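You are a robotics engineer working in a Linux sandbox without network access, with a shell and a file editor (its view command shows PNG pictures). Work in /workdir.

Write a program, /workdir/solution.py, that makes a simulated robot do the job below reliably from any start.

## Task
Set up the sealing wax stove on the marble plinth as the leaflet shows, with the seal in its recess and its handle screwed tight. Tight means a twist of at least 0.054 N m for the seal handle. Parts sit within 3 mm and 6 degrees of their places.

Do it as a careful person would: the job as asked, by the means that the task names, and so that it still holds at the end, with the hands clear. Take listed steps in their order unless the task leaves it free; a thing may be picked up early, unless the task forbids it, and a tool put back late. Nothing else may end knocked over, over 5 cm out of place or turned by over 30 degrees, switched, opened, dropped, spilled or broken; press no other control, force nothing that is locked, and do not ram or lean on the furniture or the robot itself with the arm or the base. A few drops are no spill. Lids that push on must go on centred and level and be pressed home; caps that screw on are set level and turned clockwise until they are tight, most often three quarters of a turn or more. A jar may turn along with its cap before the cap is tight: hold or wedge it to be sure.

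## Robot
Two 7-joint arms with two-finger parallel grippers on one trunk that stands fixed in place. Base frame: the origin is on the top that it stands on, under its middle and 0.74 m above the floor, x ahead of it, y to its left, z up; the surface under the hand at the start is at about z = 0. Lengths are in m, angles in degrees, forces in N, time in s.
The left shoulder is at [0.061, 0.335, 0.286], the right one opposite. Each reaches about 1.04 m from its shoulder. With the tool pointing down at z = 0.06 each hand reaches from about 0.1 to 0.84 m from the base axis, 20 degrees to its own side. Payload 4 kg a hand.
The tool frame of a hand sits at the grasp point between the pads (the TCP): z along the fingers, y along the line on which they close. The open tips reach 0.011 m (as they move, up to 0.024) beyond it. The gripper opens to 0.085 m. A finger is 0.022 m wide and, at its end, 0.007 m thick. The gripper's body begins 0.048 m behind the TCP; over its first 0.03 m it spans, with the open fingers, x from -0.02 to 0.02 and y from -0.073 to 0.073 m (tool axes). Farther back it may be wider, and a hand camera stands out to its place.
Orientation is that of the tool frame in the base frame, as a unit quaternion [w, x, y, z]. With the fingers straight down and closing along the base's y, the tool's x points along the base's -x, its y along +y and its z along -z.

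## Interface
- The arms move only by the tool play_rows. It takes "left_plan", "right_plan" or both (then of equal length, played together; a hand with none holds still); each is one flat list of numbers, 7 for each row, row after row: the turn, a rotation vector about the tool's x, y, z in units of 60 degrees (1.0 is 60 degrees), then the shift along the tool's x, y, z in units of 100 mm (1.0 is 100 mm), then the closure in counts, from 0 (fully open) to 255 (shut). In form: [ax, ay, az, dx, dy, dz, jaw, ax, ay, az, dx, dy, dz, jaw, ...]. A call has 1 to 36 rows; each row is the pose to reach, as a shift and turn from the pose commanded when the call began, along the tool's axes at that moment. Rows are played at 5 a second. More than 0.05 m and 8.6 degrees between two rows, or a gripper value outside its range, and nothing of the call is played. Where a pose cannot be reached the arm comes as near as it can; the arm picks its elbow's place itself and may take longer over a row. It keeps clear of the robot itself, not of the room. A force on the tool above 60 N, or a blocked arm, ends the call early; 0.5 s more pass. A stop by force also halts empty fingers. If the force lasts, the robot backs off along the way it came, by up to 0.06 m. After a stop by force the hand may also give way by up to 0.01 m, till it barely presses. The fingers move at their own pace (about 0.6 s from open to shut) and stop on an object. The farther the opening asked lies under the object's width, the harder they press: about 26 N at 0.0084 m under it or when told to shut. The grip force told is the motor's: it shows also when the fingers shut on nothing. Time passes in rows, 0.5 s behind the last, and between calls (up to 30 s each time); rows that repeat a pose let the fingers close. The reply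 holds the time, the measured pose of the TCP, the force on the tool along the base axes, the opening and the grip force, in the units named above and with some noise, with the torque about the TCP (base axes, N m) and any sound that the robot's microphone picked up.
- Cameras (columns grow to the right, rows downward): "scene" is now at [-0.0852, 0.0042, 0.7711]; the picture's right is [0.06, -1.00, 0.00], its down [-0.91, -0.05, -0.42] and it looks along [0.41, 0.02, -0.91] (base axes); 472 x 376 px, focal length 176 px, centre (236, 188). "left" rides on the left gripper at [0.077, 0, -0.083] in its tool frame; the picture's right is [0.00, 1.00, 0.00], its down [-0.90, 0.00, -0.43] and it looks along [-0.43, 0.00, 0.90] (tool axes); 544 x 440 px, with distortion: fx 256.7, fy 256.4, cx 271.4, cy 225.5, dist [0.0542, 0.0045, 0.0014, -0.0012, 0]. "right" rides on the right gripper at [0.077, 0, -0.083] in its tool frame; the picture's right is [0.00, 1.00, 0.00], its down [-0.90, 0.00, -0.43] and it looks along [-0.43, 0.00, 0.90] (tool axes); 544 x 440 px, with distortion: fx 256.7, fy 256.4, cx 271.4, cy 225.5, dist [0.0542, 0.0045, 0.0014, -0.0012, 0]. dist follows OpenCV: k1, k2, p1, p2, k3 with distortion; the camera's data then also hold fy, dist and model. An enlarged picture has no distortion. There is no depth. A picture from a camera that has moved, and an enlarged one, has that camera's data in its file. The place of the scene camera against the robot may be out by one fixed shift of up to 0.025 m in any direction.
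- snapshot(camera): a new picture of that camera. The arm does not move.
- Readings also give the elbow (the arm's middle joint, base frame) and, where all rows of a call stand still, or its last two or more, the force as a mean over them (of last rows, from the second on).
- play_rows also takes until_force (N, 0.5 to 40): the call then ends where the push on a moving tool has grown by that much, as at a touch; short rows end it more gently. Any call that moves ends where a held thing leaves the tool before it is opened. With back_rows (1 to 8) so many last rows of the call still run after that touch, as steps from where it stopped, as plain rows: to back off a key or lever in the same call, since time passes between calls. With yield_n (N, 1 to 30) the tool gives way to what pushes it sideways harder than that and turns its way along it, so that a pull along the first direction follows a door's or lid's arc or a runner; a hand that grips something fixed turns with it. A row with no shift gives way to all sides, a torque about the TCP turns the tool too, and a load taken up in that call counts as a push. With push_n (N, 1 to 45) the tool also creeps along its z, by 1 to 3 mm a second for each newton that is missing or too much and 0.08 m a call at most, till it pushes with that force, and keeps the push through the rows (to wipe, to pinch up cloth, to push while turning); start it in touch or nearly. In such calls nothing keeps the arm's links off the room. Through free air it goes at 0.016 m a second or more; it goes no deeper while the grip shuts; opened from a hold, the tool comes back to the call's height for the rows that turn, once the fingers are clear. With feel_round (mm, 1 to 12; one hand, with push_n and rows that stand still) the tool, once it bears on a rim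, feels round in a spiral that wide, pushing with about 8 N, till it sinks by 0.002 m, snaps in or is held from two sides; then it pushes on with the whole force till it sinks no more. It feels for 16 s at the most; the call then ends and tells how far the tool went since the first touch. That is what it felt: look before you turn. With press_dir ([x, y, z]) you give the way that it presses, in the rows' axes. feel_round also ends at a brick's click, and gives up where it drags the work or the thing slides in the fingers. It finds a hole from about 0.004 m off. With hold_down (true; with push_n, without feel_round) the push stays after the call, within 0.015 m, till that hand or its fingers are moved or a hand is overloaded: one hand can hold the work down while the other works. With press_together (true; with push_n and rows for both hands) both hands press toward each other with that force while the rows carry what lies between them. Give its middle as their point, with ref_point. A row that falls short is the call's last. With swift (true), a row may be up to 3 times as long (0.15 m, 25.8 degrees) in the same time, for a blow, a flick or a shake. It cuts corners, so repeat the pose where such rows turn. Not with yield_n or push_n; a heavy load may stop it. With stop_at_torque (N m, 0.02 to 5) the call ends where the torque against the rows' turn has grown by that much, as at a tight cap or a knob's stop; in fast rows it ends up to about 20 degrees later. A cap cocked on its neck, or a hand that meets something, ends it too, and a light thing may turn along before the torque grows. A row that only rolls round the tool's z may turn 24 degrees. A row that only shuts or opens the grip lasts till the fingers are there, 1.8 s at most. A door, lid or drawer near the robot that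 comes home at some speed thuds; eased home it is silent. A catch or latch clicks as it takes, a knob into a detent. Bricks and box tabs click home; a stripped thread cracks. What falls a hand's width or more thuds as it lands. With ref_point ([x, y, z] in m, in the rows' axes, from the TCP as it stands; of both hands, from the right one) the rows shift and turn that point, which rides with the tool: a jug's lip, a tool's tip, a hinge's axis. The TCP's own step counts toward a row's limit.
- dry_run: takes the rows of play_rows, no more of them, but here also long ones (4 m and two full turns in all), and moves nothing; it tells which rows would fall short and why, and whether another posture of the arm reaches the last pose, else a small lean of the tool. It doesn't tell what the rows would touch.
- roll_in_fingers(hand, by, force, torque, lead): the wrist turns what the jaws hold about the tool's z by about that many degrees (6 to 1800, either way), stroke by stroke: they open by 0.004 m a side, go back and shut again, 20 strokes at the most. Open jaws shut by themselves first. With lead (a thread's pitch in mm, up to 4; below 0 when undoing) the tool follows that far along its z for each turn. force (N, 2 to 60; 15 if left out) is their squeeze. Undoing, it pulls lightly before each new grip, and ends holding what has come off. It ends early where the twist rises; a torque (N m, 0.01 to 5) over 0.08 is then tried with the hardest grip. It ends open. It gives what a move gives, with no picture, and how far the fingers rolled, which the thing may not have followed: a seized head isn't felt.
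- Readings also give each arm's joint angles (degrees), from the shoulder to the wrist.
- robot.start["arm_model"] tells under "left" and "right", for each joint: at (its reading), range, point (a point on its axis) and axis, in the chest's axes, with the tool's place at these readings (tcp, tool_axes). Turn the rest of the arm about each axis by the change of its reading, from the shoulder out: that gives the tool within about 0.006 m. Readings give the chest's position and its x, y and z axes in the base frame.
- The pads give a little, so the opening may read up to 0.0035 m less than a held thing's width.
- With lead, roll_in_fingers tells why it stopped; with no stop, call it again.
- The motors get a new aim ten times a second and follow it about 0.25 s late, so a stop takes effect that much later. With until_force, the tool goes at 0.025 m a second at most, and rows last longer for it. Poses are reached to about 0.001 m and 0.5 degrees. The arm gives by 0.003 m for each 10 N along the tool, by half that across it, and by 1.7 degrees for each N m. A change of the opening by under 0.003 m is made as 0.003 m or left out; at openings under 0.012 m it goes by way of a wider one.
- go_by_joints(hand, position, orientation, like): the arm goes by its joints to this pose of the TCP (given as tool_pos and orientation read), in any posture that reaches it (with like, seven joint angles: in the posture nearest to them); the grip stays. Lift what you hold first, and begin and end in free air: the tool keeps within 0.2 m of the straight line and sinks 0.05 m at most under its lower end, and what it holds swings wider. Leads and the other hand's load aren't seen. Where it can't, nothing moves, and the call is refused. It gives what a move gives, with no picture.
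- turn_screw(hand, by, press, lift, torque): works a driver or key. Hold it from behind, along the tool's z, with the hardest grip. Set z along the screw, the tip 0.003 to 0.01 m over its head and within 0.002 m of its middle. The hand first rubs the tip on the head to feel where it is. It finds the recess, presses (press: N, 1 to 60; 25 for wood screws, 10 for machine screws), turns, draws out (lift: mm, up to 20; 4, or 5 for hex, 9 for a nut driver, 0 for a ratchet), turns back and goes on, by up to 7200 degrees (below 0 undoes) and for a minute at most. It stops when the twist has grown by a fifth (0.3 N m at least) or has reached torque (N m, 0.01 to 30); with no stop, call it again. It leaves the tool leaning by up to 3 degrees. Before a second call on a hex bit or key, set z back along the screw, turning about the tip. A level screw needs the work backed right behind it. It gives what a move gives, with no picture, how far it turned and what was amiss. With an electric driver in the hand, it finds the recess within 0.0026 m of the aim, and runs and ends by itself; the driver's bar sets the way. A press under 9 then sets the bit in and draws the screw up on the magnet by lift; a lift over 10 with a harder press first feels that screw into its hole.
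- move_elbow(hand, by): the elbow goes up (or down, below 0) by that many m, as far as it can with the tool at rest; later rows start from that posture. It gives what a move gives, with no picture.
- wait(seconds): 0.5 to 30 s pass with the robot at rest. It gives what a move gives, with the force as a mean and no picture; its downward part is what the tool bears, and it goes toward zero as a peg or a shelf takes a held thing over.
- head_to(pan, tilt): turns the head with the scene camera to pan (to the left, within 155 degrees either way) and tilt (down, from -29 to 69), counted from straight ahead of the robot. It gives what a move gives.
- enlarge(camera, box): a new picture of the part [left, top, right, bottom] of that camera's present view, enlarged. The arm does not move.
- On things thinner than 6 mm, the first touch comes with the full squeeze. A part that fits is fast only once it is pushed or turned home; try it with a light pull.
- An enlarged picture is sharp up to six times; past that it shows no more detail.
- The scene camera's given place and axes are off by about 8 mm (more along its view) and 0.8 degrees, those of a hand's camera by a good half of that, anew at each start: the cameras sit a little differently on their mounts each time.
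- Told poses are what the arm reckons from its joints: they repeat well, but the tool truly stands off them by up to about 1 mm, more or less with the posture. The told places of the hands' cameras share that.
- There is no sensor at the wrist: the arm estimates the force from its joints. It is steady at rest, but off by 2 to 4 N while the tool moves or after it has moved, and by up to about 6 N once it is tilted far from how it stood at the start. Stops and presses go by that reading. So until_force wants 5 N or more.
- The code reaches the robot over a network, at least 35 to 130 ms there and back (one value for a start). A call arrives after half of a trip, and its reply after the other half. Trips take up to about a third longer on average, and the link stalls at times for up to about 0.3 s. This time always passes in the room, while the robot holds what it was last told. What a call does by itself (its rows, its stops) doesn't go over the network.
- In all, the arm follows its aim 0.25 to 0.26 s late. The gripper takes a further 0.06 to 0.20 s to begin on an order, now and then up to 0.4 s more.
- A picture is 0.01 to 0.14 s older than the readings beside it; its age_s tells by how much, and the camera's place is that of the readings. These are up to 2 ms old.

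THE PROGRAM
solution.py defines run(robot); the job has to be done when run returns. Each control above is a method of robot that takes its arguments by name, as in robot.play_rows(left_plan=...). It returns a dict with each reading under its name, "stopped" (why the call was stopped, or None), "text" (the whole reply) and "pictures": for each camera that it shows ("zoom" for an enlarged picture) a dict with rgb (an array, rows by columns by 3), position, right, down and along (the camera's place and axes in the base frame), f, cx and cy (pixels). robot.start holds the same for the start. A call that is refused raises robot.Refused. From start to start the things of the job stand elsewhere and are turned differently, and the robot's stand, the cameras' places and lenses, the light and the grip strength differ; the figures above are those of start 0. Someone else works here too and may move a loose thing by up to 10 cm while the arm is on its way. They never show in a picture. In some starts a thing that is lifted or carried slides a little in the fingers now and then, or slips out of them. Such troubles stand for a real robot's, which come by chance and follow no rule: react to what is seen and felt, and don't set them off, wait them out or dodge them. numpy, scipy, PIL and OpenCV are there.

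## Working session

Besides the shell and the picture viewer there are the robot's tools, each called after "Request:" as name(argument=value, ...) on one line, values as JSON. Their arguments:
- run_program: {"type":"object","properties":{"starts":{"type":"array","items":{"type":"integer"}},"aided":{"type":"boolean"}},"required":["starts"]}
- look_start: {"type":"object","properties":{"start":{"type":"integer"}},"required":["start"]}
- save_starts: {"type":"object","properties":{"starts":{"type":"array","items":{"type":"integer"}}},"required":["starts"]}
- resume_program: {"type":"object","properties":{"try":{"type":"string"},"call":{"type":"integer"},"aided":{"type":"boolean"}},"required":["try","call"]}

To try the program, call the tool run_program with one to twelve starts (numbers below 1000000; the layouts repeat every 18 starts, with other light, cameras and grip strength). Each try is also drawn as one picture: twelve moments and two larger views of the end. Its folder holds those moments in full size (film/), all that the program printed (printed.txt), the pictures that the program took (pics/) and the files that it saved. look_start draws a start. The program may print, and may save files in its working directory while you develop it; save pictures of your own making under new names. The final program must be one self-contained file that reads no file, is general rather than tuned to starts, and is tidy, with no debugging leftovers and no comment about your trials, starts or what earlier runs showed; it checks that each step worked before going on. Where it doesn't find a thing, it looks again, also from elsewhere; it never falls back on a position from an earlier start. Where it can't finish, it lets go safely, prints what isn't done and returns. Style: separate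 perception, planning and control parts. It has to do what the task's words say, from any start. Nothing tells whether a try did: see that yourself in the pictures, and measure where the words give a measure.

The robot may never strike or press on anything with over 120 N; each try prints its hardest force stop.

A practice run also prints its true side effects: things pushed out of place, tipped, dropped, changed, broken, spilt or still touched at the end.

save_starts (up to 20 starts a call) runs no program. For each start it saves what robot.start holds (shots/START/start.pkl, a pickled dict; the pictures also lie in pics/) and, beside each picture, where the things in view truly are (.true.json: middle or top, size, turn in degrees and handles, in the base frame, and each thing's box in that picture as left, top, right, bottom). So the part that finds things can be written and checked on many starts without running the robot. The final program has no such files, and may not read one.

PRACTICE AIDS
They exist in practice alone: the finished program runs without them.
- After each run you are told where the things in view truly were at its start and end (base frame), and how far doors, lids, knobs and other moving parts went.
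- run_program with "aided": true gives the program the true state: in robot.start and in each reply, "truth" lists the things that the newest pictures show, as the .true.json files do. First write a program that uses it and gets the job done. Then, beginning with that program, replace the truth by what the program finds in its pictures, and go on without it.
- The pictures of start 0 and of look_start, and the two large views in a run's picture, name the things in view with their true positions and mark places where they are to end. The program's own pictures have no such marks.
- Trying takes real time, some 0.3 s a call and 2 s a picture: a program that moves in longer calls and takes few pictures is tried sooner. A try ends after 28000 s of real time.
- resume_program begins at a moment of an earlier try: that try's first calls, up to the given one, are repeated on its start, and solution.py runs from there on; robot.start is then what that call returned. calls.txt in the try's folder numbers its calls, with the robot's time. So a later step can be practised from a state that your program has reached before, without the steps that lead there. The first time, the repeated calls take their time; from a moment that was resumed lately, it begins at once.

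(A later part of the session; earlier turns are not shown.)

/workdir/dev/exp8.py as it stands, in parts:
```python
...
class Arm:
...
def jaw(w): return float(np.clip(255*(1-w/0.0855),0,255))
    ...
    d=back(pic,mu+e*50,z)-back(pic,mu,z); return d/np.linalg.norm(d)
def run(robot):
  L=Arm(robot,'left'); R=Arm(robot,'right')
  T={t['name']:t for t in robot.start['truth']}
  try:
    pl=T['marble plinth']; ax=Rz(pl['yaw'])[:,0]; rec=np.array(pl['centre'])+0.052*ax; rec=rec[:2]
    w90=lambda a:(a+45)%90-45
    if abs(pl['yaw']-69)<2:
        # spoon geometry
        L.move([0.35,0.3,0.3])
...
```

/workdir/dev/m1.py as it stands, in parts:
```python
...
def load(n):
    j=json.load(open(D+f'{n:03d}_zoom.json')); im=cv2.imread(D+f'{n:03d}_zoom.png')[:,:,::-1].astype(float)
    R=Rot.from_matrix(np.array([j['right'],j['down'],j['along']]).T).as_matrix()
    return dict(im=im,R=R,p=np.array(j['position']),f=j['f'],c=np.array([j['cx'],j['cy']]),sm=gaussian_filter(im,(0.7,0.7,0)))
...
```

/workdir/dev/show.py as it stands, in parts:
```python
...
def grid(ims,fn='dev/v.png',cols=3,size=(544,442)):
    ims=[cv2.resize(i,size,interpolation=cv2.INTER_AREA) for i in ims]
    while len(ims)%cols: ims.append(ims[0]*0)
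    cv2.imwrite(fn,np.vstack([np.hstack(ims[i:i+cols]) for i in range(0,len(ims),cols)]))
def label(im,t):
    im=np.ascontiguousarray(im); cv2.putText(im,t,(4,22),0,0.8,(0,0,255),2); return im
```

Request:
run_program(starts=[22,40,58], aided=true)

```text
start 22: the program ran to its end; ended at 205 s after 63 calls; force stops 0; side effects: none; picture: runs/010_start22/film.png
truly, at the start (base frame, m): marble plinth middle [0.3, -0.065, 0.026], turned -90.0 degrees; tea light middle [0.421, -0.048, 0.019], turned -111.0 degrees; brass pillar middle [0.26, 0.235, 0.046], turned -90.0 degrees; brass pillar middle [0.26, 0.175, 0.046], turned -90.0 degrees; brass pillar middle [0.33, 0.235, 0.046], turned -90.0 degrees; brass pillar middle [0.33, 0.175, 0.046], turned -90.0 degrees; stove plate middle [0.36, 0.095, 0.027], turned -90.0 degrees; melting spoon middle [0.295, -0.39, 0.019], turned -90.0 degrees; square seal head middle [0.266, -0.188, 0.025], turned 110.0 degrees; seal handle middle [0.221, -0.357, 0.024], turned -86.0 degrees; wax stove leaflet middle [0.604, -0.148, 0.133], turned -92.0 degrees; blue project board middle [0.34, -0.065, 0.012], turned -90.0 degrees; towel middle [0.315, 0.558, 0.008], its own corners [[0.434, 0.708, 0.003], [0.252, 0.722, 0.001], [0.238, 0.407, 0.001], [0.367, 0.402, 0.001]], 44% lying open
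truly, at the end (base frame, m): marble plinth middle [0.3, -0.066, 0.026], turned -90.0 degrees; tea light middle [0.421, -0.048, 0.019], turned -111.0 degrees; brass pillar middle [0.26, 0.235, 0.046], turned -90.0 degrees; brass pillar middle [0.26, 0.175, 0.046], turned -90.0 degrees; brass pillar middle [0.33, 0.235, 0.046], turned -90.0 degrees; brass pillar middle [0.33, 0.175, 0.046], turned -90.0 degrees; stove plate middle [0.36, 0.095, 0.027], turned -90.0 degrees; melting spoon middle [0.295, -0.39, 0.019], turned -90.0 degrees; square seal head middle [0.299, -0.117, 0.043], turned 90.0 degrees; seal handle middle [0.299, -0.117, 0.086], turned -87.0 degrees; blue project board middle [0.34, -0.065, 0.012], turned -90.0 degrees; towel middle [0.315, 0.558, 0.008], its own corners [[0.434, 0.708, 0.003], [0.252, 0.722, 0.001], [0.238, 0.407, 0.001], [0.367, 0.402, 0.001]], 44% lying open; wax stove leaflet middle [0.604, -0.148, 0.133], turned -92.0 degrees
 29.7 stopped in row 4 (right hand): the force on the tool changed by as much as was asked; the  []
foot z 0.05609999999999998
    [{'name': 'seal handle', 'centre': [0.3, -0.116, 0.093], 'size': [0.029, 0.029, 0.075], 'yaw': -88.0, 'tilt': 0, 'foot_top_z': [0.056, 0.131]}]
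roll 94.4 [0.2983, -0.1164, 0.1292] F [0.0, -0.1, 0.4] T [-0.1, 0.21, -0.02] gap 0.0428 0.0  [('fingers rolled', 360.0), ('strokes', 3)]
, tilt: [-6.0, 65.2]
fingers rolled: 360.0
strokes: 3
    [{'name': 'seal handle', 'centre': [0.3, -0.118, 0.09], 'size': [0.029, 0.029, 0.075], 'yaw': -87.0, 'tilt': 0, 'foot_top_z': [0.052, 0.127]}]
    [{'name': 'marble plinth', 'centre': [0.3, -0.066, 0.026], 'size': [0.17, 0.1, 0.029], 'yaw': -90.0, 'tilt': 0, 'foot_top_z': [0.011, 0.04]}]
roll 120.6 [0.2986, -0.1188, 0.1286] F [0.8, 0.4, -0.4] T [-0.06, 0.1, 0.03] gap 0.0416 0.0  [('fingers rolled', 360.0), ('strokes', 3)]
, tilt: [-6.0, 65.2]
fingers rolled: 360.0
strokes: 3
    [{'name': 'seal handle', 'centre': [0.3, -0.117, 0.088], 'size': [0.029, 0.029, 0.075], 'yaw': -87.0, 'tilt': 0, 'foot_top_z': [0.051, 0.126]}]
    [{'name': 'marble plinth', 'centre': [0.3, -0.066, 0.026], 'size': [0.17, 0.1, 0.029], 'yaw': -90.0, 'tilt': 0, 'foot_top_z': [0.011, 0.04]}]
roll 154.5 [0.2979, -0.1175, 0.1275] F [-0.5, 0.0, 0.9] T [0.12, -0.02, 0.11] gap 0.0416 0.0  [('fingers rolled', 360.0), ('strokes', 3)]
, tilt: [-6.0, 65.2]
fingers rolled: 360.0
strokes: 3
    [{'name': 'seal handle', 'centre': [0.3, -0.118, 0.087], 'size': [0.029, 0.029, 0.075], 'yaw': -87.0, 'tilt': 0, 'foot_top_z': [0.05, 0.125]}]
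    [{'name': 'marble plinth', 'centre': [0.3, -0.066, 0.026], 'size': [0.17, 0.1, 0.029], 'yaw': -90.0, 'tilt': 0, 'foot_top_z': [0.011, 0.04]}]
roll 188.6 [0.2997, -0.1184, 0.1267] F [0.3, -0.2, -0.2] T [0.0, 0.2, -0.01] gap 0.0416 0.2  [('fingers rolled', 360.0), ('strokes', 3)]
, tilt: [-6.0, 65.2]
fingers rolled: 360.0
strokes: 3
    [{'name': 'seal handle', 'centre': [0.299, -0.117, 0.086], 'size': [0.029, 0.029, 0.075], 'yaw': -87.0, 'tilt': 0, 'foot_top_z': [0.048, 0.123]}]
    [{'name': 'marble plinth', 'centre': [0.3, -0.066, 0.026], 'size': [0.17, 0.1, 0.029], 'yaw': -90.0, 'tilt': 0, 'foot_top_z': [0.011, 0.04]}]
    [{'name': 'seal handle', 'centre': [0.299, -0.117, 0.086], 'size': [0.029, 0.029, 0.075], 'yaw': -87.0, 'tilt': 0, 'foot_top_z': [0.048, 0.123]}]
goto [ 114.   -3.   39.  135. -144.  -47. -100.] [112.5, -3.4, 37.6, 134.7, -143.5, -47.0, -100.0] [-0.0001  0.0003 -0.0002] None 8.5

start 40: the program ran to its end; ended at 82 s after 56 calls; force stops 0; side effects: none; picture: runs/010_start40/film.png
truly, at the start (base frame, m): marble plinth middle [0.3, -0.065, 0.026], turned -90.0 degrees; tea light middle [0.421, -0.048, 0.019], turned -111.0 degrees; brass pillar middle [0.26, 0.175, 0.046], turned -90.0 degrees; brass pillar middle [0.33, 0.235, 0.046], turned -90.0 degrees; brass pillar middle [0.33, 0.175, 0.046], turned -90.0 degrees; stove plate middle [0.36, 0.095, 0.027], turned -90.0 degrees; melting spoon middle [0.295, -0.39, 0.019], turned -90.0 degrees; square seal head middle [0.266, -0.188, 0.025], turned 110.0 degrees; seal handle middle [0.221, -0.358, 0.024], turned -86.0 degrees; wax stove leaflet middle [0.604, -0.148, 0.133], turned -92.0 degrees; blue project board middle [0.34, -0.065, 0.012], turned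 -90.0 degrees; towel middle [0.315, 0.558, 0.008], its own corners [[0.434, 0.708, 0.003], [0.252, 0.722, 0.001], [0.238, 0.407, 0.001], [0.368, 0.401, 0.001]], 44% lying open
truly, at the end (base frame, m): marble plinth middle [0.3, -0.065, 0.026], turned -90.0 degrees; tea light middle [0.421, -0.048, 0.019], turned -111.0 degrees; brass pillar middle [0.33, 0.235, 0.046], turned -90.0 degrees; brass pillar middle [0.33, 0.175, 0.046], turned -90.0 degrees; stove plate middle [0.36, 0.095, 0.027], turned -90.0 degrees; melting spoon middle [0.295, -0.39, 0.019], turned -90.0 degrees; square seal head middle [0.3, -0.117, 0.043], turned 90.0 degrees; seal handle middle [0.311, -0.201, 0.024], turned -128.0 degrees; blue project board middle [0.34, -0.065, 0.012], turned -90.0 degrees; towel middle [0.315, 0.558, 0.008], its own corners [[0.434, 0.708, 0.003], [0.252, 0.722, 0.001], [0.238, 0.407, 0.001], [0.368, 0.401, 0.001]], 44% lying open; wax stove leaflet middle [0.604, -0.148, 0.133], turned -92.0 degrees
  [{'name': 'seal handle', 'centre': [0.311, -0.201, 0.024], 'size': [0.029, 0.029, 0.075], 'yaw': -128.0, 'tilt': 84, 'foot_top_z': [0.001, 0.047]}]
down 60.0 [0.2999, -0.1176, 0.11] F [1.2, -0.1, 3.1] T [0.14, 0.1, 0.05] gap 0.0 17.2  []
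foot z 0.03599999999999999
    [{'name': 'seal handle', 'centre': [0.311, -0.201, 0.024], 'size': [0.029, 0.029, 0.075], 'yaw': -128.0, 'tilt': 84, 'foot_top_z': [0.001, 0.047]}]
[360.0, -50.0]
turn 64.0 [0.2997, -0.117, 0.1029] F [2.6, 0.8, 1.2] T [-0.05, 0.4, -0.04] gap 0.0 17.0  []
foot z 0.0289 [-98.2, -33.3, -118.6, 125.2, -42.5, 46.0, 77.6]
    [{'name': 'seal handle', 'centre': [0.311, -0.201, 0.024], 'size': [0.029, 0.029, 0.075], 'yaw': -128.0, 'tilt': 84, 'foot_top_z': [0.001, 0.047]}]
[290.0, -140.0]
turn 66.4 [0.2999, -0.1172, 0.1011] F [0.2, 1.9, 2.3] T [-0.17, 0.1, -0.01] gap 0.0 17.0 stopped in row 2 (right hand): the torque grew by the amount asked; the commanded pose is  []
foot z 0.02709999999999999 [-96.5, -35.5, -115.1, 125.4, -45.6, 47.9, 67.0]
    [{'name': 'seal handle', 'centre': [0.311, -0.201, 0.024], 'size': [0.029, 0.029, 0.075], 'yaw': -128.0, 'tilt': 84, 'foot_top_z': [0.001, 0.047]}]
time_s: 66.4
left_tool_pos: [0.3499, 0.35, 0.3002]
left_orientation: [0.0, 0.0, 1.0, 0.001]
left_ft_force: [0.5, 0.2, 0.9]
left_torque: [-0.06, 0.04, 0.0]
left_finger_gap: 0.0852
left_grip_force: 0.1
left_joint angles: [-86.3, 7.8, -88.8, 107.6, 8.3, 72.4, 175.0]
left_elbow: [0.0521, 0.3819, 0.704]
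right_tool_pos: [0.2999, -0.1172, 0.1011]
right_orientation: [-0.003, 0.883, 0.47, 0.001]
right_ft_force: [0.2, 1.9, 2.3]
right_torque: [-0.17, 0.1, -0.01]
right_finger_gap: 0.0
right_grip_force: 17.0
right_joint angles: [-96.5, -35.5, -115.1, 125.4, -45.6, 47.9, 67.0]
right_elbow: [0.074, -0.081, 0.625]
right joints allow a turn about the tool's z of: [270.0, -150.0]
chest position: [-0.0, 0.0001, 0.2858]
chest axes: [[1.0, 0.0, 0.0], [0.0, 1.0, 0.0], [0.0, 0.0, 1.0]]
head pan, tilt: [-10.9, 68.8]
stopped in row 2 (right hand): the torque grew by the amount asked; the commanded pose is now the measured one
    [{'name': 'marble plinth', 'centre': [0.3, -0.065, 0.026], 'size': [0.17, 0.1, 0.029], 'yaw': -90.0, 'tilt': 0, 'foot_top_z': [0.011, 0.04]}]
    [{'name': 'seal handle', 'centre': [0.311, -0.201, 0.024], 'size': [0.029, 0.029, 0.075], 'yaw': -128.0, 'tilt': 84, 'foot_top_z': [0.001, 0.047]}]
goto [-29.   1. -99. 132.  35.  45.  85.] [-27.3, 1.0, -98.1, 132.1, 35.3, 45.0, 84.5] [0.     0.0003 0.    ] None 5.1

start 58: the program ran to its end; ended at 233 s after 64 calls; force stops 0; side effects: none; picture: runs/010_start58/film.png
truly, at the start (base frame, m): marble plinth middle [0.3, -0.065, 0.026], turned -90.0 degrees; tea light middle [0.421, -0.048, 0.019], turned -111.0 degrees; brass pillar middle [0.26, 0.235, 0.046], turned -90.0 degrees; brass pillar middle [0.26, 0.175, 0.046], turned -90.0 degrees; brass pillar middle [0.33, 0.235, 0.046], turned -90.0 degrees; brass pillar middle [0.33, 0.175, 0.046], turned -90.0 degrees; stove plate middle [0.36, 0.095, 0.027], turned -90.0 degrees; melting spoon middle [0.295, -0.39, 0.019], turned -90.0 degrees; square seal head middle [0.266, -0.188, 0.025], turned 110.0 degrees; seal handle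 middle [0.221, -0.358, 0.024], turned -86.0 degrees; wax stove leaflet middle [0.604, -0.148, 0.133], turned -92.0 degrees; blue project board middle [0.34, -0.065, 0.012], turned -90.0 degrees; towel middle [0.315, 0.558, 0.008], its own corners [[0.434, 0.708, 0.003], [0.252, 0.722, 0.001], [0.238, 0.407, 0.001], [0.368, 0.401, 0.001]], 44% lying open
truly, at the end (base frame, m): marble plinth middle [0.3, -0.065, 0.026], turned -90.0 degrees; tea light middle [0.421, -0.048, 0.019], turned -111.0 degrees; brass pillar middle [0.26, 0.235, 0.046], turned -90.0 degrees; brass pillar middle [0.26, 0.175, 0.046], turned -90.0 degrees; brass pillar middle [0.33, 0.235, 0.046], turned -90.0 degrees; brass pillar middle [0.33, 0.175, 0.046], turned -90.0 degrees; stove plate middle [0.36, 0.095, 0.027], turned -90.0 degrees; melting spoon middle [0.295, -0.39, 0.019], turned -90.0 degrees; square seal head middle [0.3, -0.117, 0.043], turned 88.0 degrees; seal handle middle [0.3, -0.117, 0.085], turned -85.0 degrees; blue project board middle [0.34, -0.065, 0.012], turned -90.0 degrees; towel middle [0.315, 0.558, 0.008], its own corners [[0.434, 0.708, 0.003], [0.252, 0.722, 0.001], [0.238, 0.407, 0.001], [0.368, 0.401, 0.001]], 44% lying open; wax stove leaflet middle [0.604, -0.148, 0.133], turned -92.0 degrees
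0.27, -0.1, -0.02] gap 0.0283 34.8  [('the right tool went since the first touch', [-0.0016, -0.0017, -0.004])]
foot z 0.047399999999999984
    [{'name': 'seal handle', 'centre': [0.3, -0.117, 0.09], 'size': [0.029, 0.029, 0.075], 'yaw': -86.0, 'tilt': 0, 'foot_top_z': [0.052, 0.127]}]
roll 110.0 [0.2982, -0.1177, 0.1208] F [2.1, -0.3, -0.3] T [0.14, 0.33, 0.03] gap 0.042 0.0  [('fingers rolled', 360.0), ('strokes', 3)]
, tilt: [-9.5, 61.1]
fingers rolled: 360.0
strokes: 3
    [{'name': 'seal handle', 'centre': [0.3, -0.117, 0.088], 'size': [0.029, 0.029, 0.075], 'yaw': -86.0, 'tilt': 0, 'foot_top_z': [0.051, 0.126]}]
    [{'name': 'marble plinth', 'centre': [0.3, -0.065, 0.026], 'size': [0.17, 0.1, 0.029], 'yaw': -90.0, 'tilt': 0, 'foot_top_z': [0.011, 0.04]}]
roll 136.2 [0.3002, -0.1172, 0.1201] F [-0.3, -0.8, -0.3] T [0.03, 0.18, -0.28] gap 0.042 0.1  [('fingers rolled', 360.0), ('strokes', 3)]
, tilt: [-9.5, 61.1]
fingers rolled: 360.0
strokes: 3
    [{'name': 'seal handle', 'centre': [0.3, -0.117, 0.087], 'size': [0.029, 0.029, 0.075], 'yaw': -86.0, 'tilt': 0, 'foot_top_z': [0.05, 0.125]}]
    [{'name': 'marble plinth', 'centre': [0.3, -0.065, 0.026], 'size': [0.17, 0.1, 0.029], 'yaw': -90.0, 'tilt': 0, 'foot_top_z': [0.011, 0.04]}]
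roll 179.3 [0.2999, -0.117, 0.1187] F [1.1, -0.1, 0.9] T [0.1, 0.27, -0.05] gap 0.042 0.1  [('fingers rolled', 360.0), ('strokes', 4)]
, tilt: [-9.5, 61.1]
fingers rolled: 360.0
strokes: 4
    [{'name': 'seal handle', 'centre': [0.3, -0.117, 0.086], 'size': [0.029, 0.029, 0.075], 'yaw': -86.0, 'tilt': 0, 'foot_top_z': [0.048, 0.123]}]
    [{'name': 'marble plinth', 'centre': [0.3, -0.065, 0.026], 'size': [0.17, 0.1, 0.029], 'yaw': -90.0, 'tilt': 0, 'foot_top_z': [0.011, 0.04]}]
roll 214.6 [0.2997, -0.1178, 0.1174] F [-0.2, -0.2, -0.7] T [-0.03, -0.23, -0.08] gap 0.042 0.0  [('fingers rolled', 360.0), ('strokes', 4)]
, tilt: [-9.5, 61.1]
fingers rolled: 360.0
strokes: 4
    [{'name': 'seal handle', 'centre': [0.3, -0.117, 0.085], 'size': [0.029, 0.029, 0.075], 'yaw': -85.0, 'tilt': 0, 'foot_top_z': [0.047, 0.122]}]
    [{'name': 'marble plinth', 'centre': [0.3, -0.065, 0.026], 'size': [0.17, 0.1, 0.029], 'yaw': -90.0, 'tilt': 0, 'foot_top_z': [0.011, 0.04]}]
    [{'name': 'seal handle', 'centre': [0.3, -0.117, 0.085], 'size': [0.029, 0.029, 0.075], 'yaw': -85.0, 'tilt': 0, 'foot_top_z': [0.047, 0.122]}]
goto [ -7.  -1. -77. 132.  33.  44.  86.] [-1.3, -0.6, -72.1, 132.3, 33.5, 44.4, 85.3] [ 0.0001 -0.0003 -0.0004] None 9.0
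```

```bash
cd /workdir; for s in 22 40 58; do echo == $s; head -28 runs/010_start$s/printed.txt | cut -c1-230; done; python3 - <<'E'
import pickle,sys,cv2
sys.path.insert(0,'dev'); from show import *
ims=[]
for s in (22,40,58):
    for e in pickle.load(open(f'runs/010_start{s}/log.pkl','rb')):
        if e['name'] in('held','over','rolled','end') and s!=40: ims.append(label(e['pic']['rgb'][...,::-1],f"{s} {e['name']}"))
grid(ims,cols=4,size=(480,390))
E
```

```text
== 22
variant A
head 6.0 [0.2655, -0.1881, 0.0431] F [-0.3, 0.6, 0.2] T [0.0, 0.09, 0.06] gap 0.0239 29.7  []
down 10.7 [0.2998, -0.1167, 0.0663] F [-0.9, -0.5, -0.9] T [0.09, -0.01, 0.02] gap 0.0239 29.9 stopped in row 4 (right hand): the force on the tool changed by as much as was asked; the  []
feel 18.2 [0.299, -0.1189, 0.0609] F [0.0, 0.6, 2.8] T [-0.09, 0.23, 0.09] gap 0.0239 29.2 stopped in row 3 (right hand): it sank and bears again, or is held from two sides; the com [('the right tool went since the first touch', [
    [{'name': 'square seal head', 'centre': [0.3, -0.118, 0.043], 'size': [0.024, 0.024, 0.027], 'yaw': 90.0, 'tilt': 0, 'foot_top_z': [0.029, 0.056]}]
    [([0.226, -0.357, 0.024], -13.0, 84, [0.001, 0.047])]
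dir -88.45328523835293
goto [ -92.  -36. -129.  136.    1.   42.   54.] [-90.9, -36.8, -126.7, 135.9, -1.1, 42.0, 56.3] [ 0.0001 -0.0001 -0.0004] None 7.6
handle 34.8 [0.2252, -0.3258, 0.0393] F [1.0, 0.2, 1.5] T [0.22, 0.24, -0.09] gap 0.0289 29.8  []
no ik [ 0.34888884 -0.19641503  0.220653  ]
no ik [ 0.35175299 -0.1998284   0.220653  ]
no ik [ 0.34736485 -0.19222792  0.220653  ]
goto [-61.  17. -45. 139. -59.  45. 137.] [-60.2, 16.4, -44.2, 138.8, -59.8, 44.9, 137.2] [ 0.0002  0.0004 -0.0007] None 5.3
down 46.1 [0.3553, -0.202, 0.0825] F [0.1, 0.3, 0.2] T [-0.05, 0.1, 0.12] gap 0.0289 30.0 stopped in row 5 (right hand): the force on the tool changed by as much as was asked; the  []
foot [ 0.35968814 -0.18994368  0.011847  ]
    [([0.359, -0.191, 0.049], -88.0, 1, [0.011, 0.086])]
    [([0.359, -0.192, 0.049], -88.0, 0, [0.011, 0.086])]
goto [ -3.  17. -34. 118.  13.  48. 122.] [-3.6, 17.3, -35.1, 118.4, 13.4, 48.3, 120.7] [-0.0002  0.0004  0.0002] None 5.1
grip 62.0 [0.3594, -0.1921, 0.0852] F [0.0, -0.1, 1.0] T [-0.11, 0.02, 0.11] gap 0.0289 29.3  []
    [{'name': 'seal handle', 'centre': [0.359, -0.192, 0.049], 'size': [0.029, 0.029, 0.075], 'yaw': -88.0, 'tilt': 0, 'foot_top_z': [0.011, 0.086]}]
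    [{'name': 'seal handle', 'centre': [0.3, -0.116, 0.098], 'size': [0.029, 0.029, 0.075], 'yaw': -88.0, 'tilt': 0, 'foot_top_z': [0.061, 0.136]}]
down 71.3 [0.3003, -0.1167, 0.1301] F [-0.7, 0.8, 1.9] T [-0.15, 0.15, -0.07] gap 0.0289 29.7 stopped in row 4 (right hand): the force on the tool changed by as much as was asked; the  []
foot z 0.05609999999999998
    [{'name': 'seal handle', 'centre': [0.3, -0.116, 0.093], 'size': [0.029, 0.029, 0.075], 'yaw': -88.0, 'tilt': 0, 'foot_top_z': [0.056, 0.131]}]
roll 94.4 [0.2983, -0.1164, 0.1292] F [0.0, -0.1, 0.4] T [-0.1, 0.21, -0.02] gap 0.0428 0.0  [('fingers rolled', 360.0), ('strokes', 3)]
, tilt: [-6.0, 65.2]
fingers rolled: 360.0
strokes: 3
== 40
variant B
head 7.5 [0.2661, -0.1883, 0.0428] F [3.3, 0.1, 2.8] T [0.23, 0.57, 0.14] gap 0.024 20.6  []
down 12.8 [0.2998, -0.1168, 0.0608] F [1.0, 0.9, 2.9] T [-0.1, 0.21, 0.16] gap 0.024 20.6 stopped in row 5 (right hand): the force on the tool changed by as much as was asked; the  []
    [{'name': 'square seal head', 'centre': [0.3, -0.117, 0.043], 'size': [0.024, 0.024, 0.027], 'yaw': 90.0, 'tilt': 0, 'foot_top_z': [0.029, 0.056]}]
    [([0.226, -0.358, 0.024], -13.0, 84, [0.001, 0.047])]
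dir -88.43396303247053
goto [ -93.  -35. -130.  136.    2.   42.   53.] [-91.9, -36.3, -128.0, 135.9, 0.1, 41.9, 55.0] [ 0.0004  0.0005 -0.0002] None 7.6
handle 29.9 [0.2249, -0.3264, 0.0384] F [2.0, -2.9, 3.5] T [0.76, 0.49, -0.09] gap 0.0287 21.1  []
no ik [ 0.34888884 -0.19641503  0.220653  ]
no ik [ 0.35175299 -0.1998284   0.220653  ]
no ik [ 0.34736485 -0.19222792  0.220653  ]
refused it found no way there; nothing moved
down 37.7 [0.3343, -0.2291, 0.0978] F [-0.7, 1.4, 0.1] T [-0.21, -0.08, -0.06] gap 0.0287 21.1  [('right hand out of reach, approached as far as the arm can', 'row 5 (row 5: joint 4, 7 at its end (1 is at the shoulder); short by 0
foot [ 0.33868814 -0.21704368  0.027147  ]
    [([0.336, -0.227, 0.063], -82.0, 15, [0.023, 0.104])]
    [([0.311, -0.201, 0.024], -128.0, 84, [0.001, 0.047])]
goto [-126.  -10. -143.  126.   -9.   46.  148.] [-119.5, -11.3, -136.7, 125.9, -10.3, 46.3, 149.3] [-0.0001  0.0004  0.0003] None 3.7
grip 49.2 [0.311, -0.2012, 0.0847] F [1.6, 0.2, 1.6] T [0.0, 0.33, 0.06] gap 0.0 16.9  []
    [{'name': 'seal handle', 'centre': [0.311, -0.201, 0.024], 'size': [0.029, 0.029, 0.075], 'yaw': -128.0, 'tilt': 84, 'foot_top_z': [0.001, 0.047]}]
    [{'name': 'seal handle', 'centre': [0.311, -0.201, 0.024], 'size': [0.029, 0.029, 0.075], 'yaw': -128.0, 'tilt': 84, 'foot_top_z': [0.001, 0.047]}]
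down 60.0 [0.2999, -0.1176, 0.11] F [1.2, -0.1, 3.1] T [0.14, 0.1, 0.05] gap 0.0 17.2  []
foot z 0.03599999999999999
    [{'name': 'seal handle', 'centre': [0.311, -0.201, 0.024], 'size': [0.029, 0.029, 0.075], 'yaw': -128.0, 'tilt': 84, 'foot_top_z': [0.001, 0.047]}]
[360.0, -50.0]
turn 64.0 [0.2997, -0.117, 0.1029] F [2.6, 0.8, 1.2] T [-0.05, 0.4, -0.04] gap 0.0 17.0  []
foot z 0.0289 [-98.2, -33.3, -118.6, 125.2, -42.5, 46.0, 77.6]
    [{'name': 'seal handle', 'centre': [0.311, -0.201, 0.024], 'size': [0.029, 0.029, 0.075], 'yaw': -128.0, 'tilt': 84, 'foot_top_z': [0.001, 0.047]}]
[290.0, -140.0]
== 58
variant C
head 7.8 [0.2664, -0.1884, 0.0432] F [0.6, 0.4, 1.3] T [-0.03, -0.04, -0.03] gap 0.0241 34.7  []
down 13.1 [0.3003, -0.117, 0.0613] F [-1.1, -1.1, 0.5] T [0.16, -0.17, 0.04] gap 0.0241 35.0 stopped in row 5 (right hand): the force on the tool changed by as much as was asked; the  []
    [{'name': 'square seal head', 'centre': [0.3, -0.117, 0.043], 'size': [0.024, 0.024, 0.027], 'yaw': 90.0, 'tilt': 0, 'foot_top_z': [0.029, 0.056]}]
    [([0.226, -0.358, 0.024], -13.0, 84, [0.001, 0.047])]
dir -88.60241795022819
goto [ -93.  -35. -130.  136.    2.   42.   52.] [-91.7, -36.1, -127.8, 136.1, 0.2, 41.7, 54.6] [-0.     -0.0003  0.0001] None 7.8
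handle 30.2 [0.225, -0.3263, 0.0384] F [0.9, 1.0, 1.2] T [-0.06, 0.36, -0.1] gap 0.0287 34.7  []
no ik [ 0.34888884 -0.19641503  0.220653  ]
no ik [ 0.35175299 -0.1998284   0.220653  ]
no ik [ 0.34736485 -0.19222792  0.220653  ]
goto [-61.  17. -45. 139. -59.  45. 137.] [-60.9, 16.7, -44.8, 138.7, -59.4, 44.8, 137.0] [ 0.0002 -0.0002 -0.0003] None 5.7
down 41.9 [0.3561, -0.2021, 0.0811] F [-0.5, 0.2, -1.9] T [0.43, -0.42, -0.4] gap 0.0287 35.0 stopped in row 5 (right hand): the force on the tool changed by as much as was asked; the  []
foot [ 0.36048814 -0.19004368  0.010447  ]
    [([0.36, -0.192, 0.049], -86.0, 2, [0.011, 0.087])]
    [([0.361, -0.193, 0.049], -86.0, 0, [0.011, 0.086])]
goto [ -1.  17. -32. 118.  12.  48. 123.] [-1.7, 17.0, -32.0, 118.1, 11.8, 48.2, 122.9] [-0.0002  0.0002  0.0003] None 5.4
grip 57.8 [0.3626, -0.1928, 0.0844] F [-0.4, -0.4, -0.1] T [0.07, -0.02, -0.06] gap 0.0287 35.1  []
    [{'name': 'seal handle', 'centre': [0.361, -0.193, 0.049], 'size': [0.029, 0.029, 0.075], 'yaw': -86.0, 'tilt': 0, 'foot_top_z': [0.011, 0.086]}]
    [{'name': 'seal handle', 'centre': [0.301, -0.116, 0.099], 'size': [0.029, 0.029, 0.075], 'yaw': -86.0, 'tilt': 0, 'foot_top_z': [0.061, 0.136]}]
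down 67.7 [0.3024, -0.1163, 0.1289] F [-0.1, -0.8, 0.7] T [0.21, 0.24, 0.08] gap 0.0287 34.8 stopped in row 4 (right hand): the force on the tool changed by as much as was asked; the  []
foot z 0.05489999999999998
    [{'name': 'seal handle', 'centre': [0.302, -0.116, 0.093], 'size': [0.029, 0.029, 0.075], 'yaw': -86.0, 'tilt': 0, 'foot_top_z': [0.056, 0.131]}]
feel 86.2 [0.301, -0.1181, 0.1214] F [1.5, 2.0, 5.5] T [0.27, -0.1, -0.02] gap 0.0283 34.8  [('the right tool went since the first touch', [-0.0016, -0.0017, -0.004])]
foot z 0.047399999999999984
    [{'name': 'seal handle', 'centre': [0.3, -0.117, 0.09], 'size': [0.029, 0.029, 0.075], 'yaw': -86.0, 'tilt': 0, 'foot_top_z': [0.052, 0.127]}]
roll 110.0 [0.2982, -0.1177, 0.1208] F [2.1, -0.3, -0.3] T [0.14, 0.33, 0.03] gap 0.042 0.0  [('fingers rolled', 360.0), ('strokes', 3)]
, tilt: [-9.5, 61.1]
```

View /workdir/dev/v.png

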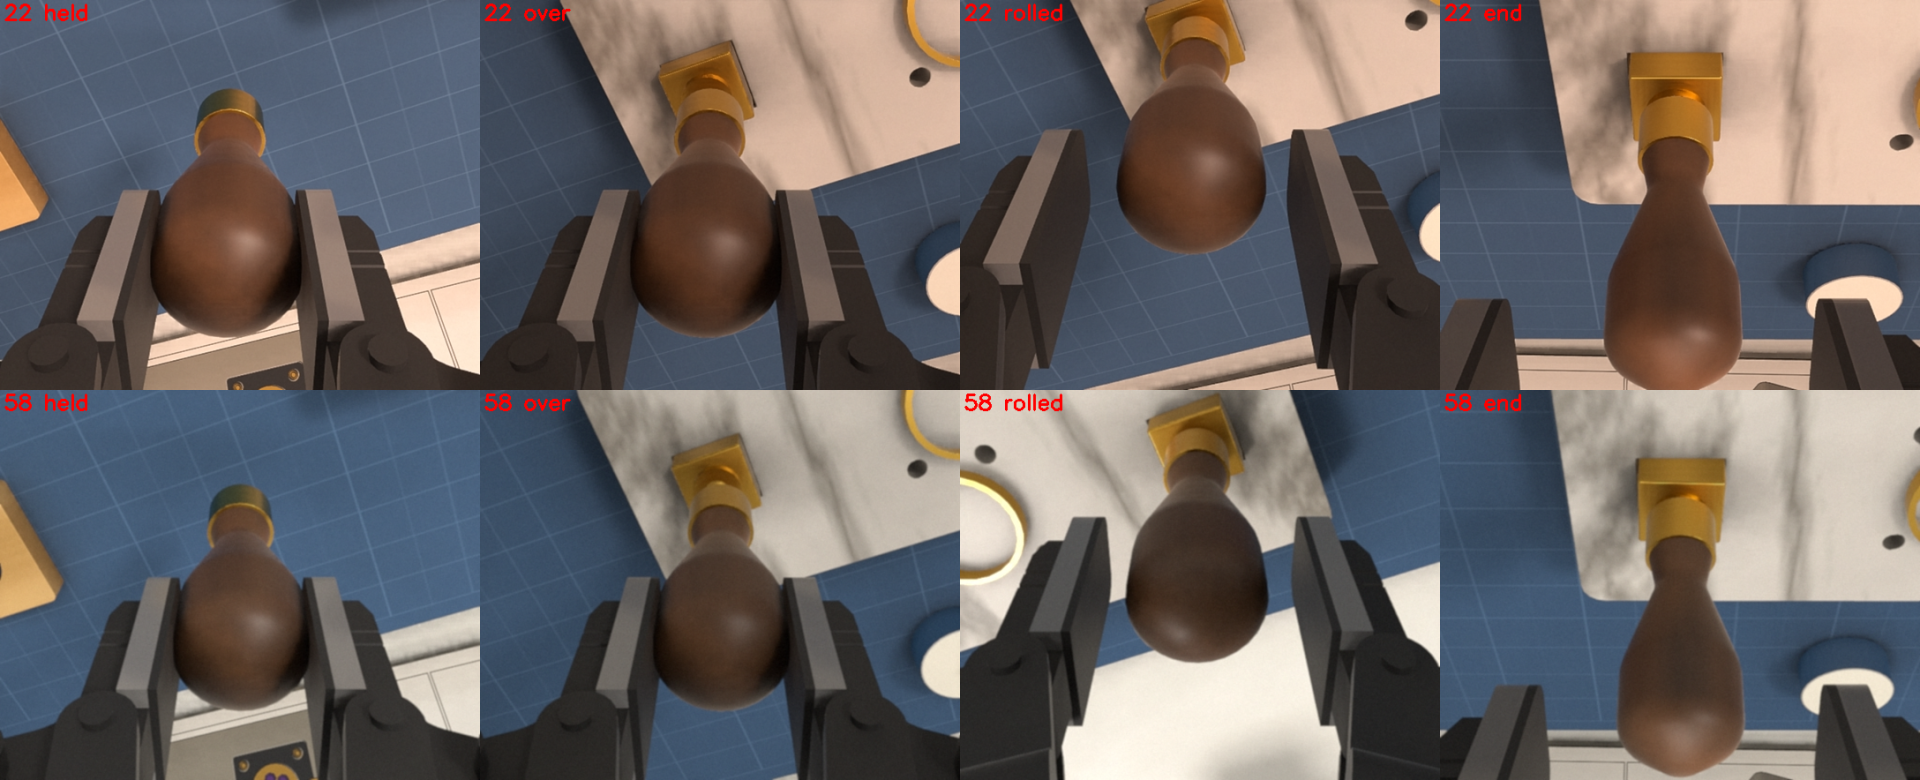

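View /workdir/runs/010_start40/film.png

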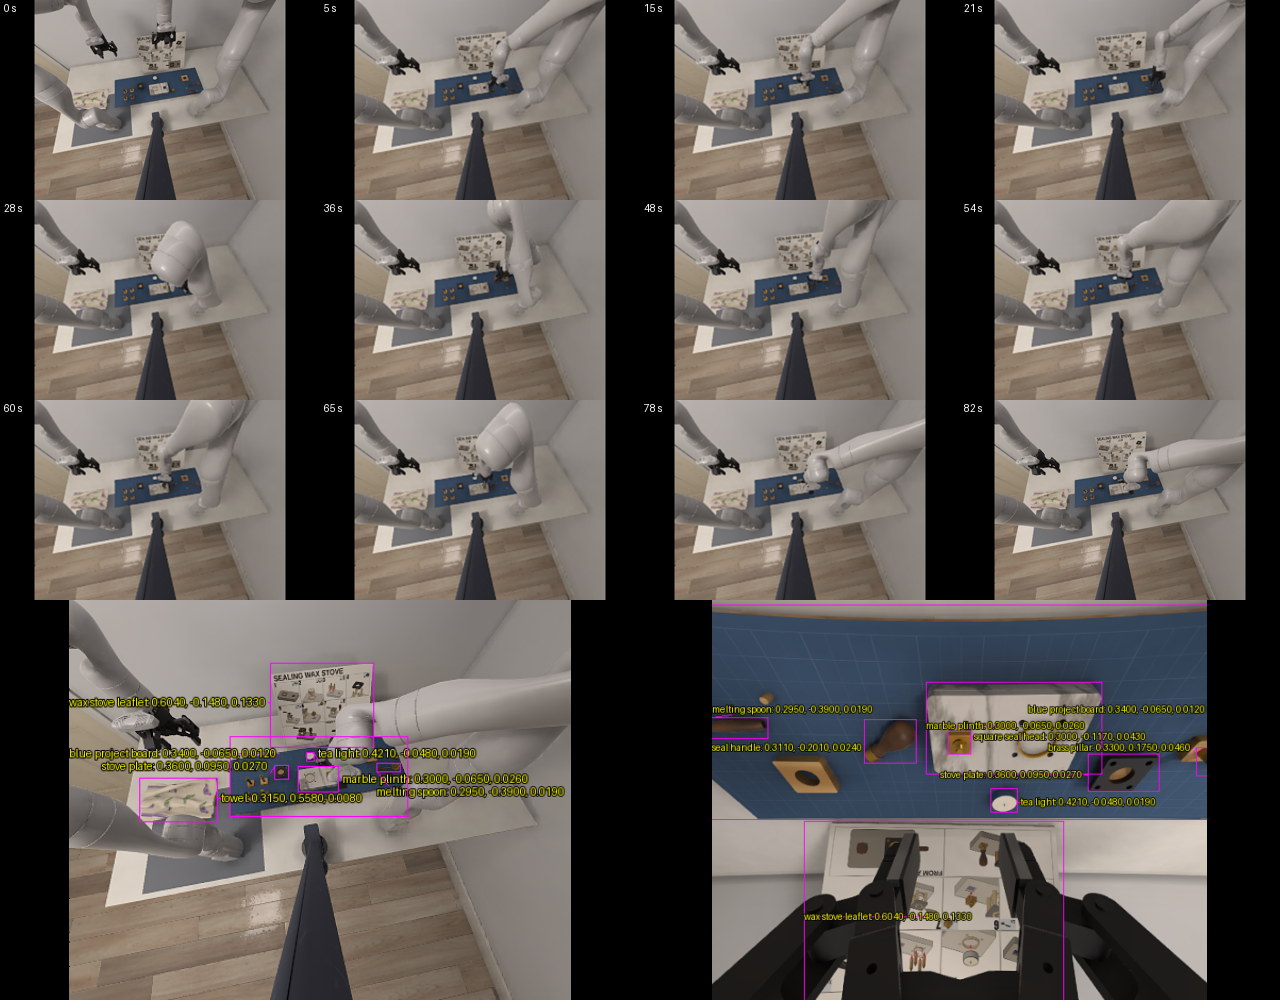

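```bash
cd /workdir; tail -16 runs/010_start58/calls.txt | cut -c1-200; cp solution.py dev/exp10.py; python3 - <<'E'
s=open('dev/exp8.py').read()
head=s[:s.index('def run(robot):')]
body='''
def state(A,tag):
    Ts=[]
    for i in range(3):
        r=A.r.wait(seconds=0.5); Ts.append(r['right_torque'][2])
    T={t['name']:t for t in r['truth']}
    print(tag,r['time_s'],'Tz',Ts,'toolyaw %.1f'%np.degrees(np.arctan2(A.R[1,0],A.R[0,0])),[(T[n]['yaw'],T[n]['foot_top_z'][0]) for n in ('seal handle','square seal head','marble plinth') if n in T],A.last['stopped'],[ (k,v) for k,v in A.last.items() if 'sound' in k])
def run(robot):
    R=Arm(robot,'right')
    state(R,'begin')
    R.last=robot.roll_in_fingers(hand='right',by=720,lead=1.25,force=15); print(R.last['text']); state(R,'rolled')
    R.last=robot.play_rows(right_plan=[0,0,-20/60,0,0,0,jaw(0.042)]*2);state(R,'back')
    R.last=robot.play_rows(right_plan=[0,0,10/60,0,0,0,jaw(0.042)]*2);state(R,'free fwd')
    R.last=robot.play_rows(right_plan=[0,0,2/60,0,0,0,jaw(0.042)]*2);state(R,'free fwd')
    R.last=robot.play_rows(right_plan=[0,0,0,0,0,0,255]*2);state(R,'shut')
    for i in range(8):
        R.last=robot.play_rows(right_plan=[0,0,1.5/60,0,0,0,255]*2);state(R,'fwd')
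    for i in range(14):
        R.last=robot.play_rows(right_plan=[0,0,-2/60,0,0,0,255]*2);state(R,'undo')
'''
open('solution.py','w').write(head+body)
E
```

```text
49 138.4 s wait
50 179.3 s roll_in_fingers
51 180.4 s wait
52 181.5 s wait
53 214.6 s roll_in_fingers
54 215.7 s wait
55 216.9 s wait
56 218.0 s wait
57 218.1 s enlarge
58 219.5 s play_rows
59 220.7 s wait
60 228.5 s go_by_joints
61 230.1 s play_rows
62 231.2 s wait
63 231.4 s enlarge
64 232.8 s play_rows
```

Request:
resume_program(try="010_start58", call=54, aided=true)

```text
start 58: the program ran to its end; ended at 365 s after 111 calls; force stops 0; side effects: seal handle is still touched; picture: runs/011_start58/film.png
truly, at the start (base frame, m): marble plinth middle [0.3, -0.065, 0.026], turned -90.0 degrees; tea light middle [0.421, -0.048, 0.019], turned -111.0 degrees; brass pillar middle [0.26, 0.235, 0.046], turned -90.0 degrees; brass pillar middle [0.26, 0.175, 0.046], turned -90.0 degrees; brass pillar middle [0.33, 0.235, 0.046], turned -90.0 degrees; brass pillar middle [0.33, 0.175, 0.046], turned -90.0 degrees; stove plate middle [0.36, 0.095, 0.027], turned -90.0 degrees; melting spoon middle [0.295, -0.39, 0.019], turned -90.0 degrees; square seal head middle [0.266, -0.188, 0.025], turned 110.0 degrees; seal handle middle [0.221, -0.358, 0.024], turned -86.0 degrees; wax stove leaflet middle [0.604, -0.148, 0.133], turned -92.0 degrees; blue project board middle [0.34, -0.065, 0.012], turned -90.0 degrees; towel middle [0.315, 0.558, 0.008], its own corners [[0.434, 0.708, 0.003], [0.252, 0.722, 0.001], [0.238, 0.407, 0.001], [0.368, 0.401, 0.001]], 44% lying open
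truly, at the end (base frame, m): marble plinth middle [0.3, -0.065, 0.026], turned -90.0 degrees; tea light middle [0.421, -0.048, 0.019], turned -111.0 degrees; brass pillar middle [0.26, 0.235, 0.046], turned -90.0 degrees; brass pillar middle [0.26, 0.175, 0.046], turned -90.0 degrees; brass pillar middle [0.33, 0.235, 0.046], turned -90.0 degrees; brass pillar middle [0.33, 0.175, 0.046], turned -90.0 degrees; stove plate middle [0.36, 0.095, 0.027], turned -90.0 degrees; melting spoon middle [0.295, -0.39, 0.019], turned -90.0 degrees; square seal head middle [0.3, -0.117, 0.043], turned 92.0 degrees; seal handle middle [0.3, -0.118, 0.085], turned -62.0 degrees; blue project board middle [0.34, -0.065, 0.012], turned -90.0 degrees; wax stove leaflet middle [0.604, -0.148, 0.133], turned -92.0 degrees; towel middle [0.315, 0.558, 0.008], its own corners [[0.434, 0.708, 0.003], [0.252, 0.722, 0.001], [0.238, 0.407, 0.001], [0.368, 0.401, 0.001]], 44% lying open
29), (-90.0, 0.011)] None []
free fwd 263.1 Tz [0.03, 0.04, 0.04] toolyaw 14.5 [(-84.0, 0.047), (92.0, 0.029), (-90.0, 0.011)] None []
shut 267.9 Tz [0.04, 0.03, 0.03] toolyaw 14.5 [(-84.0, 0.047), (92.0, 0.029), (-90.0, 0.011)] None []
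fwd 272.2 Tz [0.06, 0.06, 0.05] toolyaw 13.0 [(-86.0, 0.047), (90.0, 0.029), (-90.0, 0.011)] None []
fwd 276.6 Tz [-0.08, -0.07, -0.07] toolyaw 11.5 [(-87.0, 0.047), (89.0, 0.029), (-90.0, 0.011)] None []
fwd 281.0 Tz [0.17, 0.18, 0.16] toolyaw 10.4 [(-88.0, 0.047), (88.0, 0.029), (-90.0, 0.011)] None []
fwd 285.4 Tz [0.26, 0.24, 0.23] toolyaw 8.9 [(-89.0, 0.047), (88.0, 0.029), (-90.0, 0.011)] None []
fwd 289.8 Tz [0.22, 0.2, 0.21] toolyaw 7.5 [(-89.0, 0.047), (88.0, 0.029), (-90.0, 0.011)] None []
fwd 294.3 Tz [0.19, 0.18, 0.17] toolyaw 5.8 [(-89.0, 0.047), (88.0, 0.029), (-90.0, 0.011)] None []
fwd 298.7 Tz [0.24, 0.23, 0.23] toolyaw 4.4 [(-89.0, 0.047), (88.0, 0.029), (-90.0, 0.011)] None []
fwd 303.1 Tz [0.26, 0.24, 0.23] toolyaw 3.0 [(-89.0, 0.047), (87.0, 0.029), (-90.0, 0.011)] None []
undo 307.5 Tz [-0.07, -0.07, -0.07] toolyaw 4.4 [(-87.0, 0.047), (89.0, 0.029), (-90.0, 0.011)] None []
undo 311.9 Tz [-0.1, -0.1, -0.1] toolyaw 6.3 [(-85.0, 0.047), (91.0, 0.029), (-90.0, 0.011)] None []
undo 316.3 Tz [-0.12, -0.12, -0.12] toolyaw 8.1 [(-83.0, 0.047), (92.0, 0.029), (-90.0, 0.011)] None []
undo 320.7 Tz [-0.1, -0.1, -0.09] toolyaw 10.2 [(-82.0, 0.047), (92.0, 0.029), (-90.0, 0.011)] None []
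undo 325.1 Tz [-0.1, -0.1, -0.09] toolyaw 12.3 [(-79.0, 0.047), (92.0, 0.029), (-90.0, 0.011)] None []
undo 329.4 Tz [-0.1, -0.09, -0.1] toolyaw 14.2 [(-78.0, 0.047), (92.0, 0.029), (-90.0, 0.011)] None []
undo 333.9 Tz [-0.15, -0.14, -0.14] toolyaw 15.8 [(-76.0, 0.047), (92.0, 0.029), (-90.0, 0.011)] None []
undo 338.5 Tz [-0.14, -0.15, -0.12] toolyaw 18.2 [(-74.0, 0.047), (92.0, 0.029), (-90.0, 0.011)] None []
undo 342.9 Tz [-0.09, -0.08, -0.08] toolyaw 20.4 [(-72.0, 0.047), (92.0, 0.029), (-90.0, 0.011)] None []
undo 347.2 Tz [-0.19, -0.18, -0.19] toolyaw 22.0 [(-70.0, 0.047), (92.0, 0.029), (-90.0, 0.011)] None []
undo 351.6 Tz [-0.22, -0.22, -0.22] toolyaw 24.0 [(-68.0, 0.047), (92.0, 0.029), (-90.0, 0.011)] None []
undo 356.1 Tz [-0.17, -0.17, -0.16] toolyaw 26.2 [(-66.0, 0.047), (92.0, 0.029), (-90.0, 0.011)] None []
undo 360.5 Tz [-0.06, -0.07, -0.07] toolyaw 28.2 [(-64.0, 0.047), (92.0, 0.029), (-90.0, 0.011)] None []
undo 364.9 Tz [-0.13, -0.13, -0.12] toolyaw 30.0 [(-62.0, 0.047), (92.0, 0.029), (-90.0, 0.011)] None []
```

```bash
cd /workdir; head -42 runs/011_start58/printed.txt | cut -c1-330
```

```text
begin 219.1 Tz [-0.08, -0.08, -0.09] toolyaw -21.6 [(-85.0, 0.047), (88.0, 0.029), (-90.0, 0.011)] None []
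time_s: 246.5
left_tool_pos: [0.3498, 0.3494, 0.3006]
left_orientation: [0.0, 0.0, 1.0, 0.0]
left_ft_force: [0.3, 0.4, -0.5]
left_mean force: [0.08, 0.36, -0.47]
left_torque: [0.03, -0.08, -0.24]
left_finger_gap: 0.0851
left_grip_force: 0.0
left_joint angles: [-86.2, 7.9, -88.7, 107.5, 8.3, 72.6, 175.0]
left_elbow: [0.0521, 0.382, 0.703]
right_tool_pos: [0.2999, -0.1178, 0.1169]
right_orientation: [0.007, 0.999, 0.054, -0.001]
right_ft_force: [1.1, 0.2, -1.8]
right_mean force: [1.09, 0.28, -1.76]
right_torque: [0.0, 0.12, -0.1]
right_finger_gap: 0.0416
right_grip_force: 0.1
right_joint angles: [59.1, 20.0, 21.9, 125.6, -11.3, 36.8, -23.0]
right_elbow: [0.1398, -0.2081, 0.6799]
chest position: [-0.0001, 0.0001, 0.2858]
chest axes: [[1.0, 0.0, 0.0], [0.0, 1.0, 0.0], [0.0, 0.0, 1.0]]
head pan, tilt: [-9.5, 61.1]
fingers rolled: 32.0
strokes: 4
stopped: it turns too hard, or the strokes slip, at about 0.40 N m
rolled 249.9 Tz [-0.09, -0.1, -0.1] toolyaw 6.2 [(-84.0, 0.047), (92.0, 0.029), (-90.0, 0.011)] it turns too hard, or the strokes slip, at about 0.40 N m []
back 254.3 Tz [0.08, 0.09, 0.08] toolyaw 26.2 [(-84.0, 0.047), (92.0, 0.029), (-90.0, 0.011)] None []
free fwd 258.7 Tz [0.03, 0.03, 0.03] toolyaw 16.3 [(-84.0, 0.047), (92.0, 0.029), (-90.0, 0.011)] None []
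free fwd 263.1 Tz [0.03, 0.04, 0.04] toolyaw 14.5 [(-84.0, 0.047), (92.0, 0.029), (-90.0, 0.011)] None []
shut 267.9 Tz [0.04, 0.03, 0.03] toolyaw 14.5 [(-84.0, 0.047), (92.0, 0.029), (-90.0, 0.011)] None []
fwd 272.2 Tz [0.06, 0.06, 0.05] toolyaw 13.0 [(-86.0, 0.047), (90.0, 0.029), (-90.0, 0.011)] None []
fwd 276.6 Tz [-0.08, -0.07, -0.07] toolyaw 11.5 [(-87.0, 0.047), (89.0, 0.029), (-90.0, 0.011)] None []
fwd 281.0 Tz [0.17, 0.18, 0.16] toolyaw 10.4 [(-88.0, 0.047), (88.0, 0.029), (-90.0, 0.011)] None []
fwd 285.4 Tz [0.26, 0.24, 0.23] toolyaw 8.9 [(-89.0, 0.047), (88.0, 0.029), (-90.0, 0.011)] None []
fwd 289.8 Tz [0.22, 0.2, 0.21] toolyaw 7.5 [(-89.0, 0.047), (88.0, 0.029), (-90.0, 0.011)] None []
fwd 294.3 Tz [0.19, 0.18, 0.17] toolyaw 5.8 [(-89.0, 0.047), (88.0, 0.029), (-90.0, 0.011)] None []
fwd 298.7 Tz [0.24, 0.23, 0.23] toolyaw 4.4 [(-89.0, 0.047), (88.0, 0.029), (-90.0, 0.011)] None []
fwd 303.1 Tz [0.26, 0.24, 0.23] toolyaw 3.0 [(-89.0, 0.047), (87.0, 0.029), (-90.0, 0.011)] None []
undo 307.5 Tz [-0.07, -0.07, -0.07] toolyaw 4.4 [(-87.0, 0.047), (89.0, 0.029), (-90.0, 0.011)] None []
undo 311.9 Tz [-0.1, -0.1, -0.1] toolyaw 6.3 [(-85.0, 0.047), (91.0, 0.029), (-90.0, 0.011)] None []
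undo 316.3 Tz [-0.12, -0.12, -0.12] toolyaw 8.1 [(-83.0, 0.047), (92.0, 0.029), (-90.0, 0.011)] None []
```

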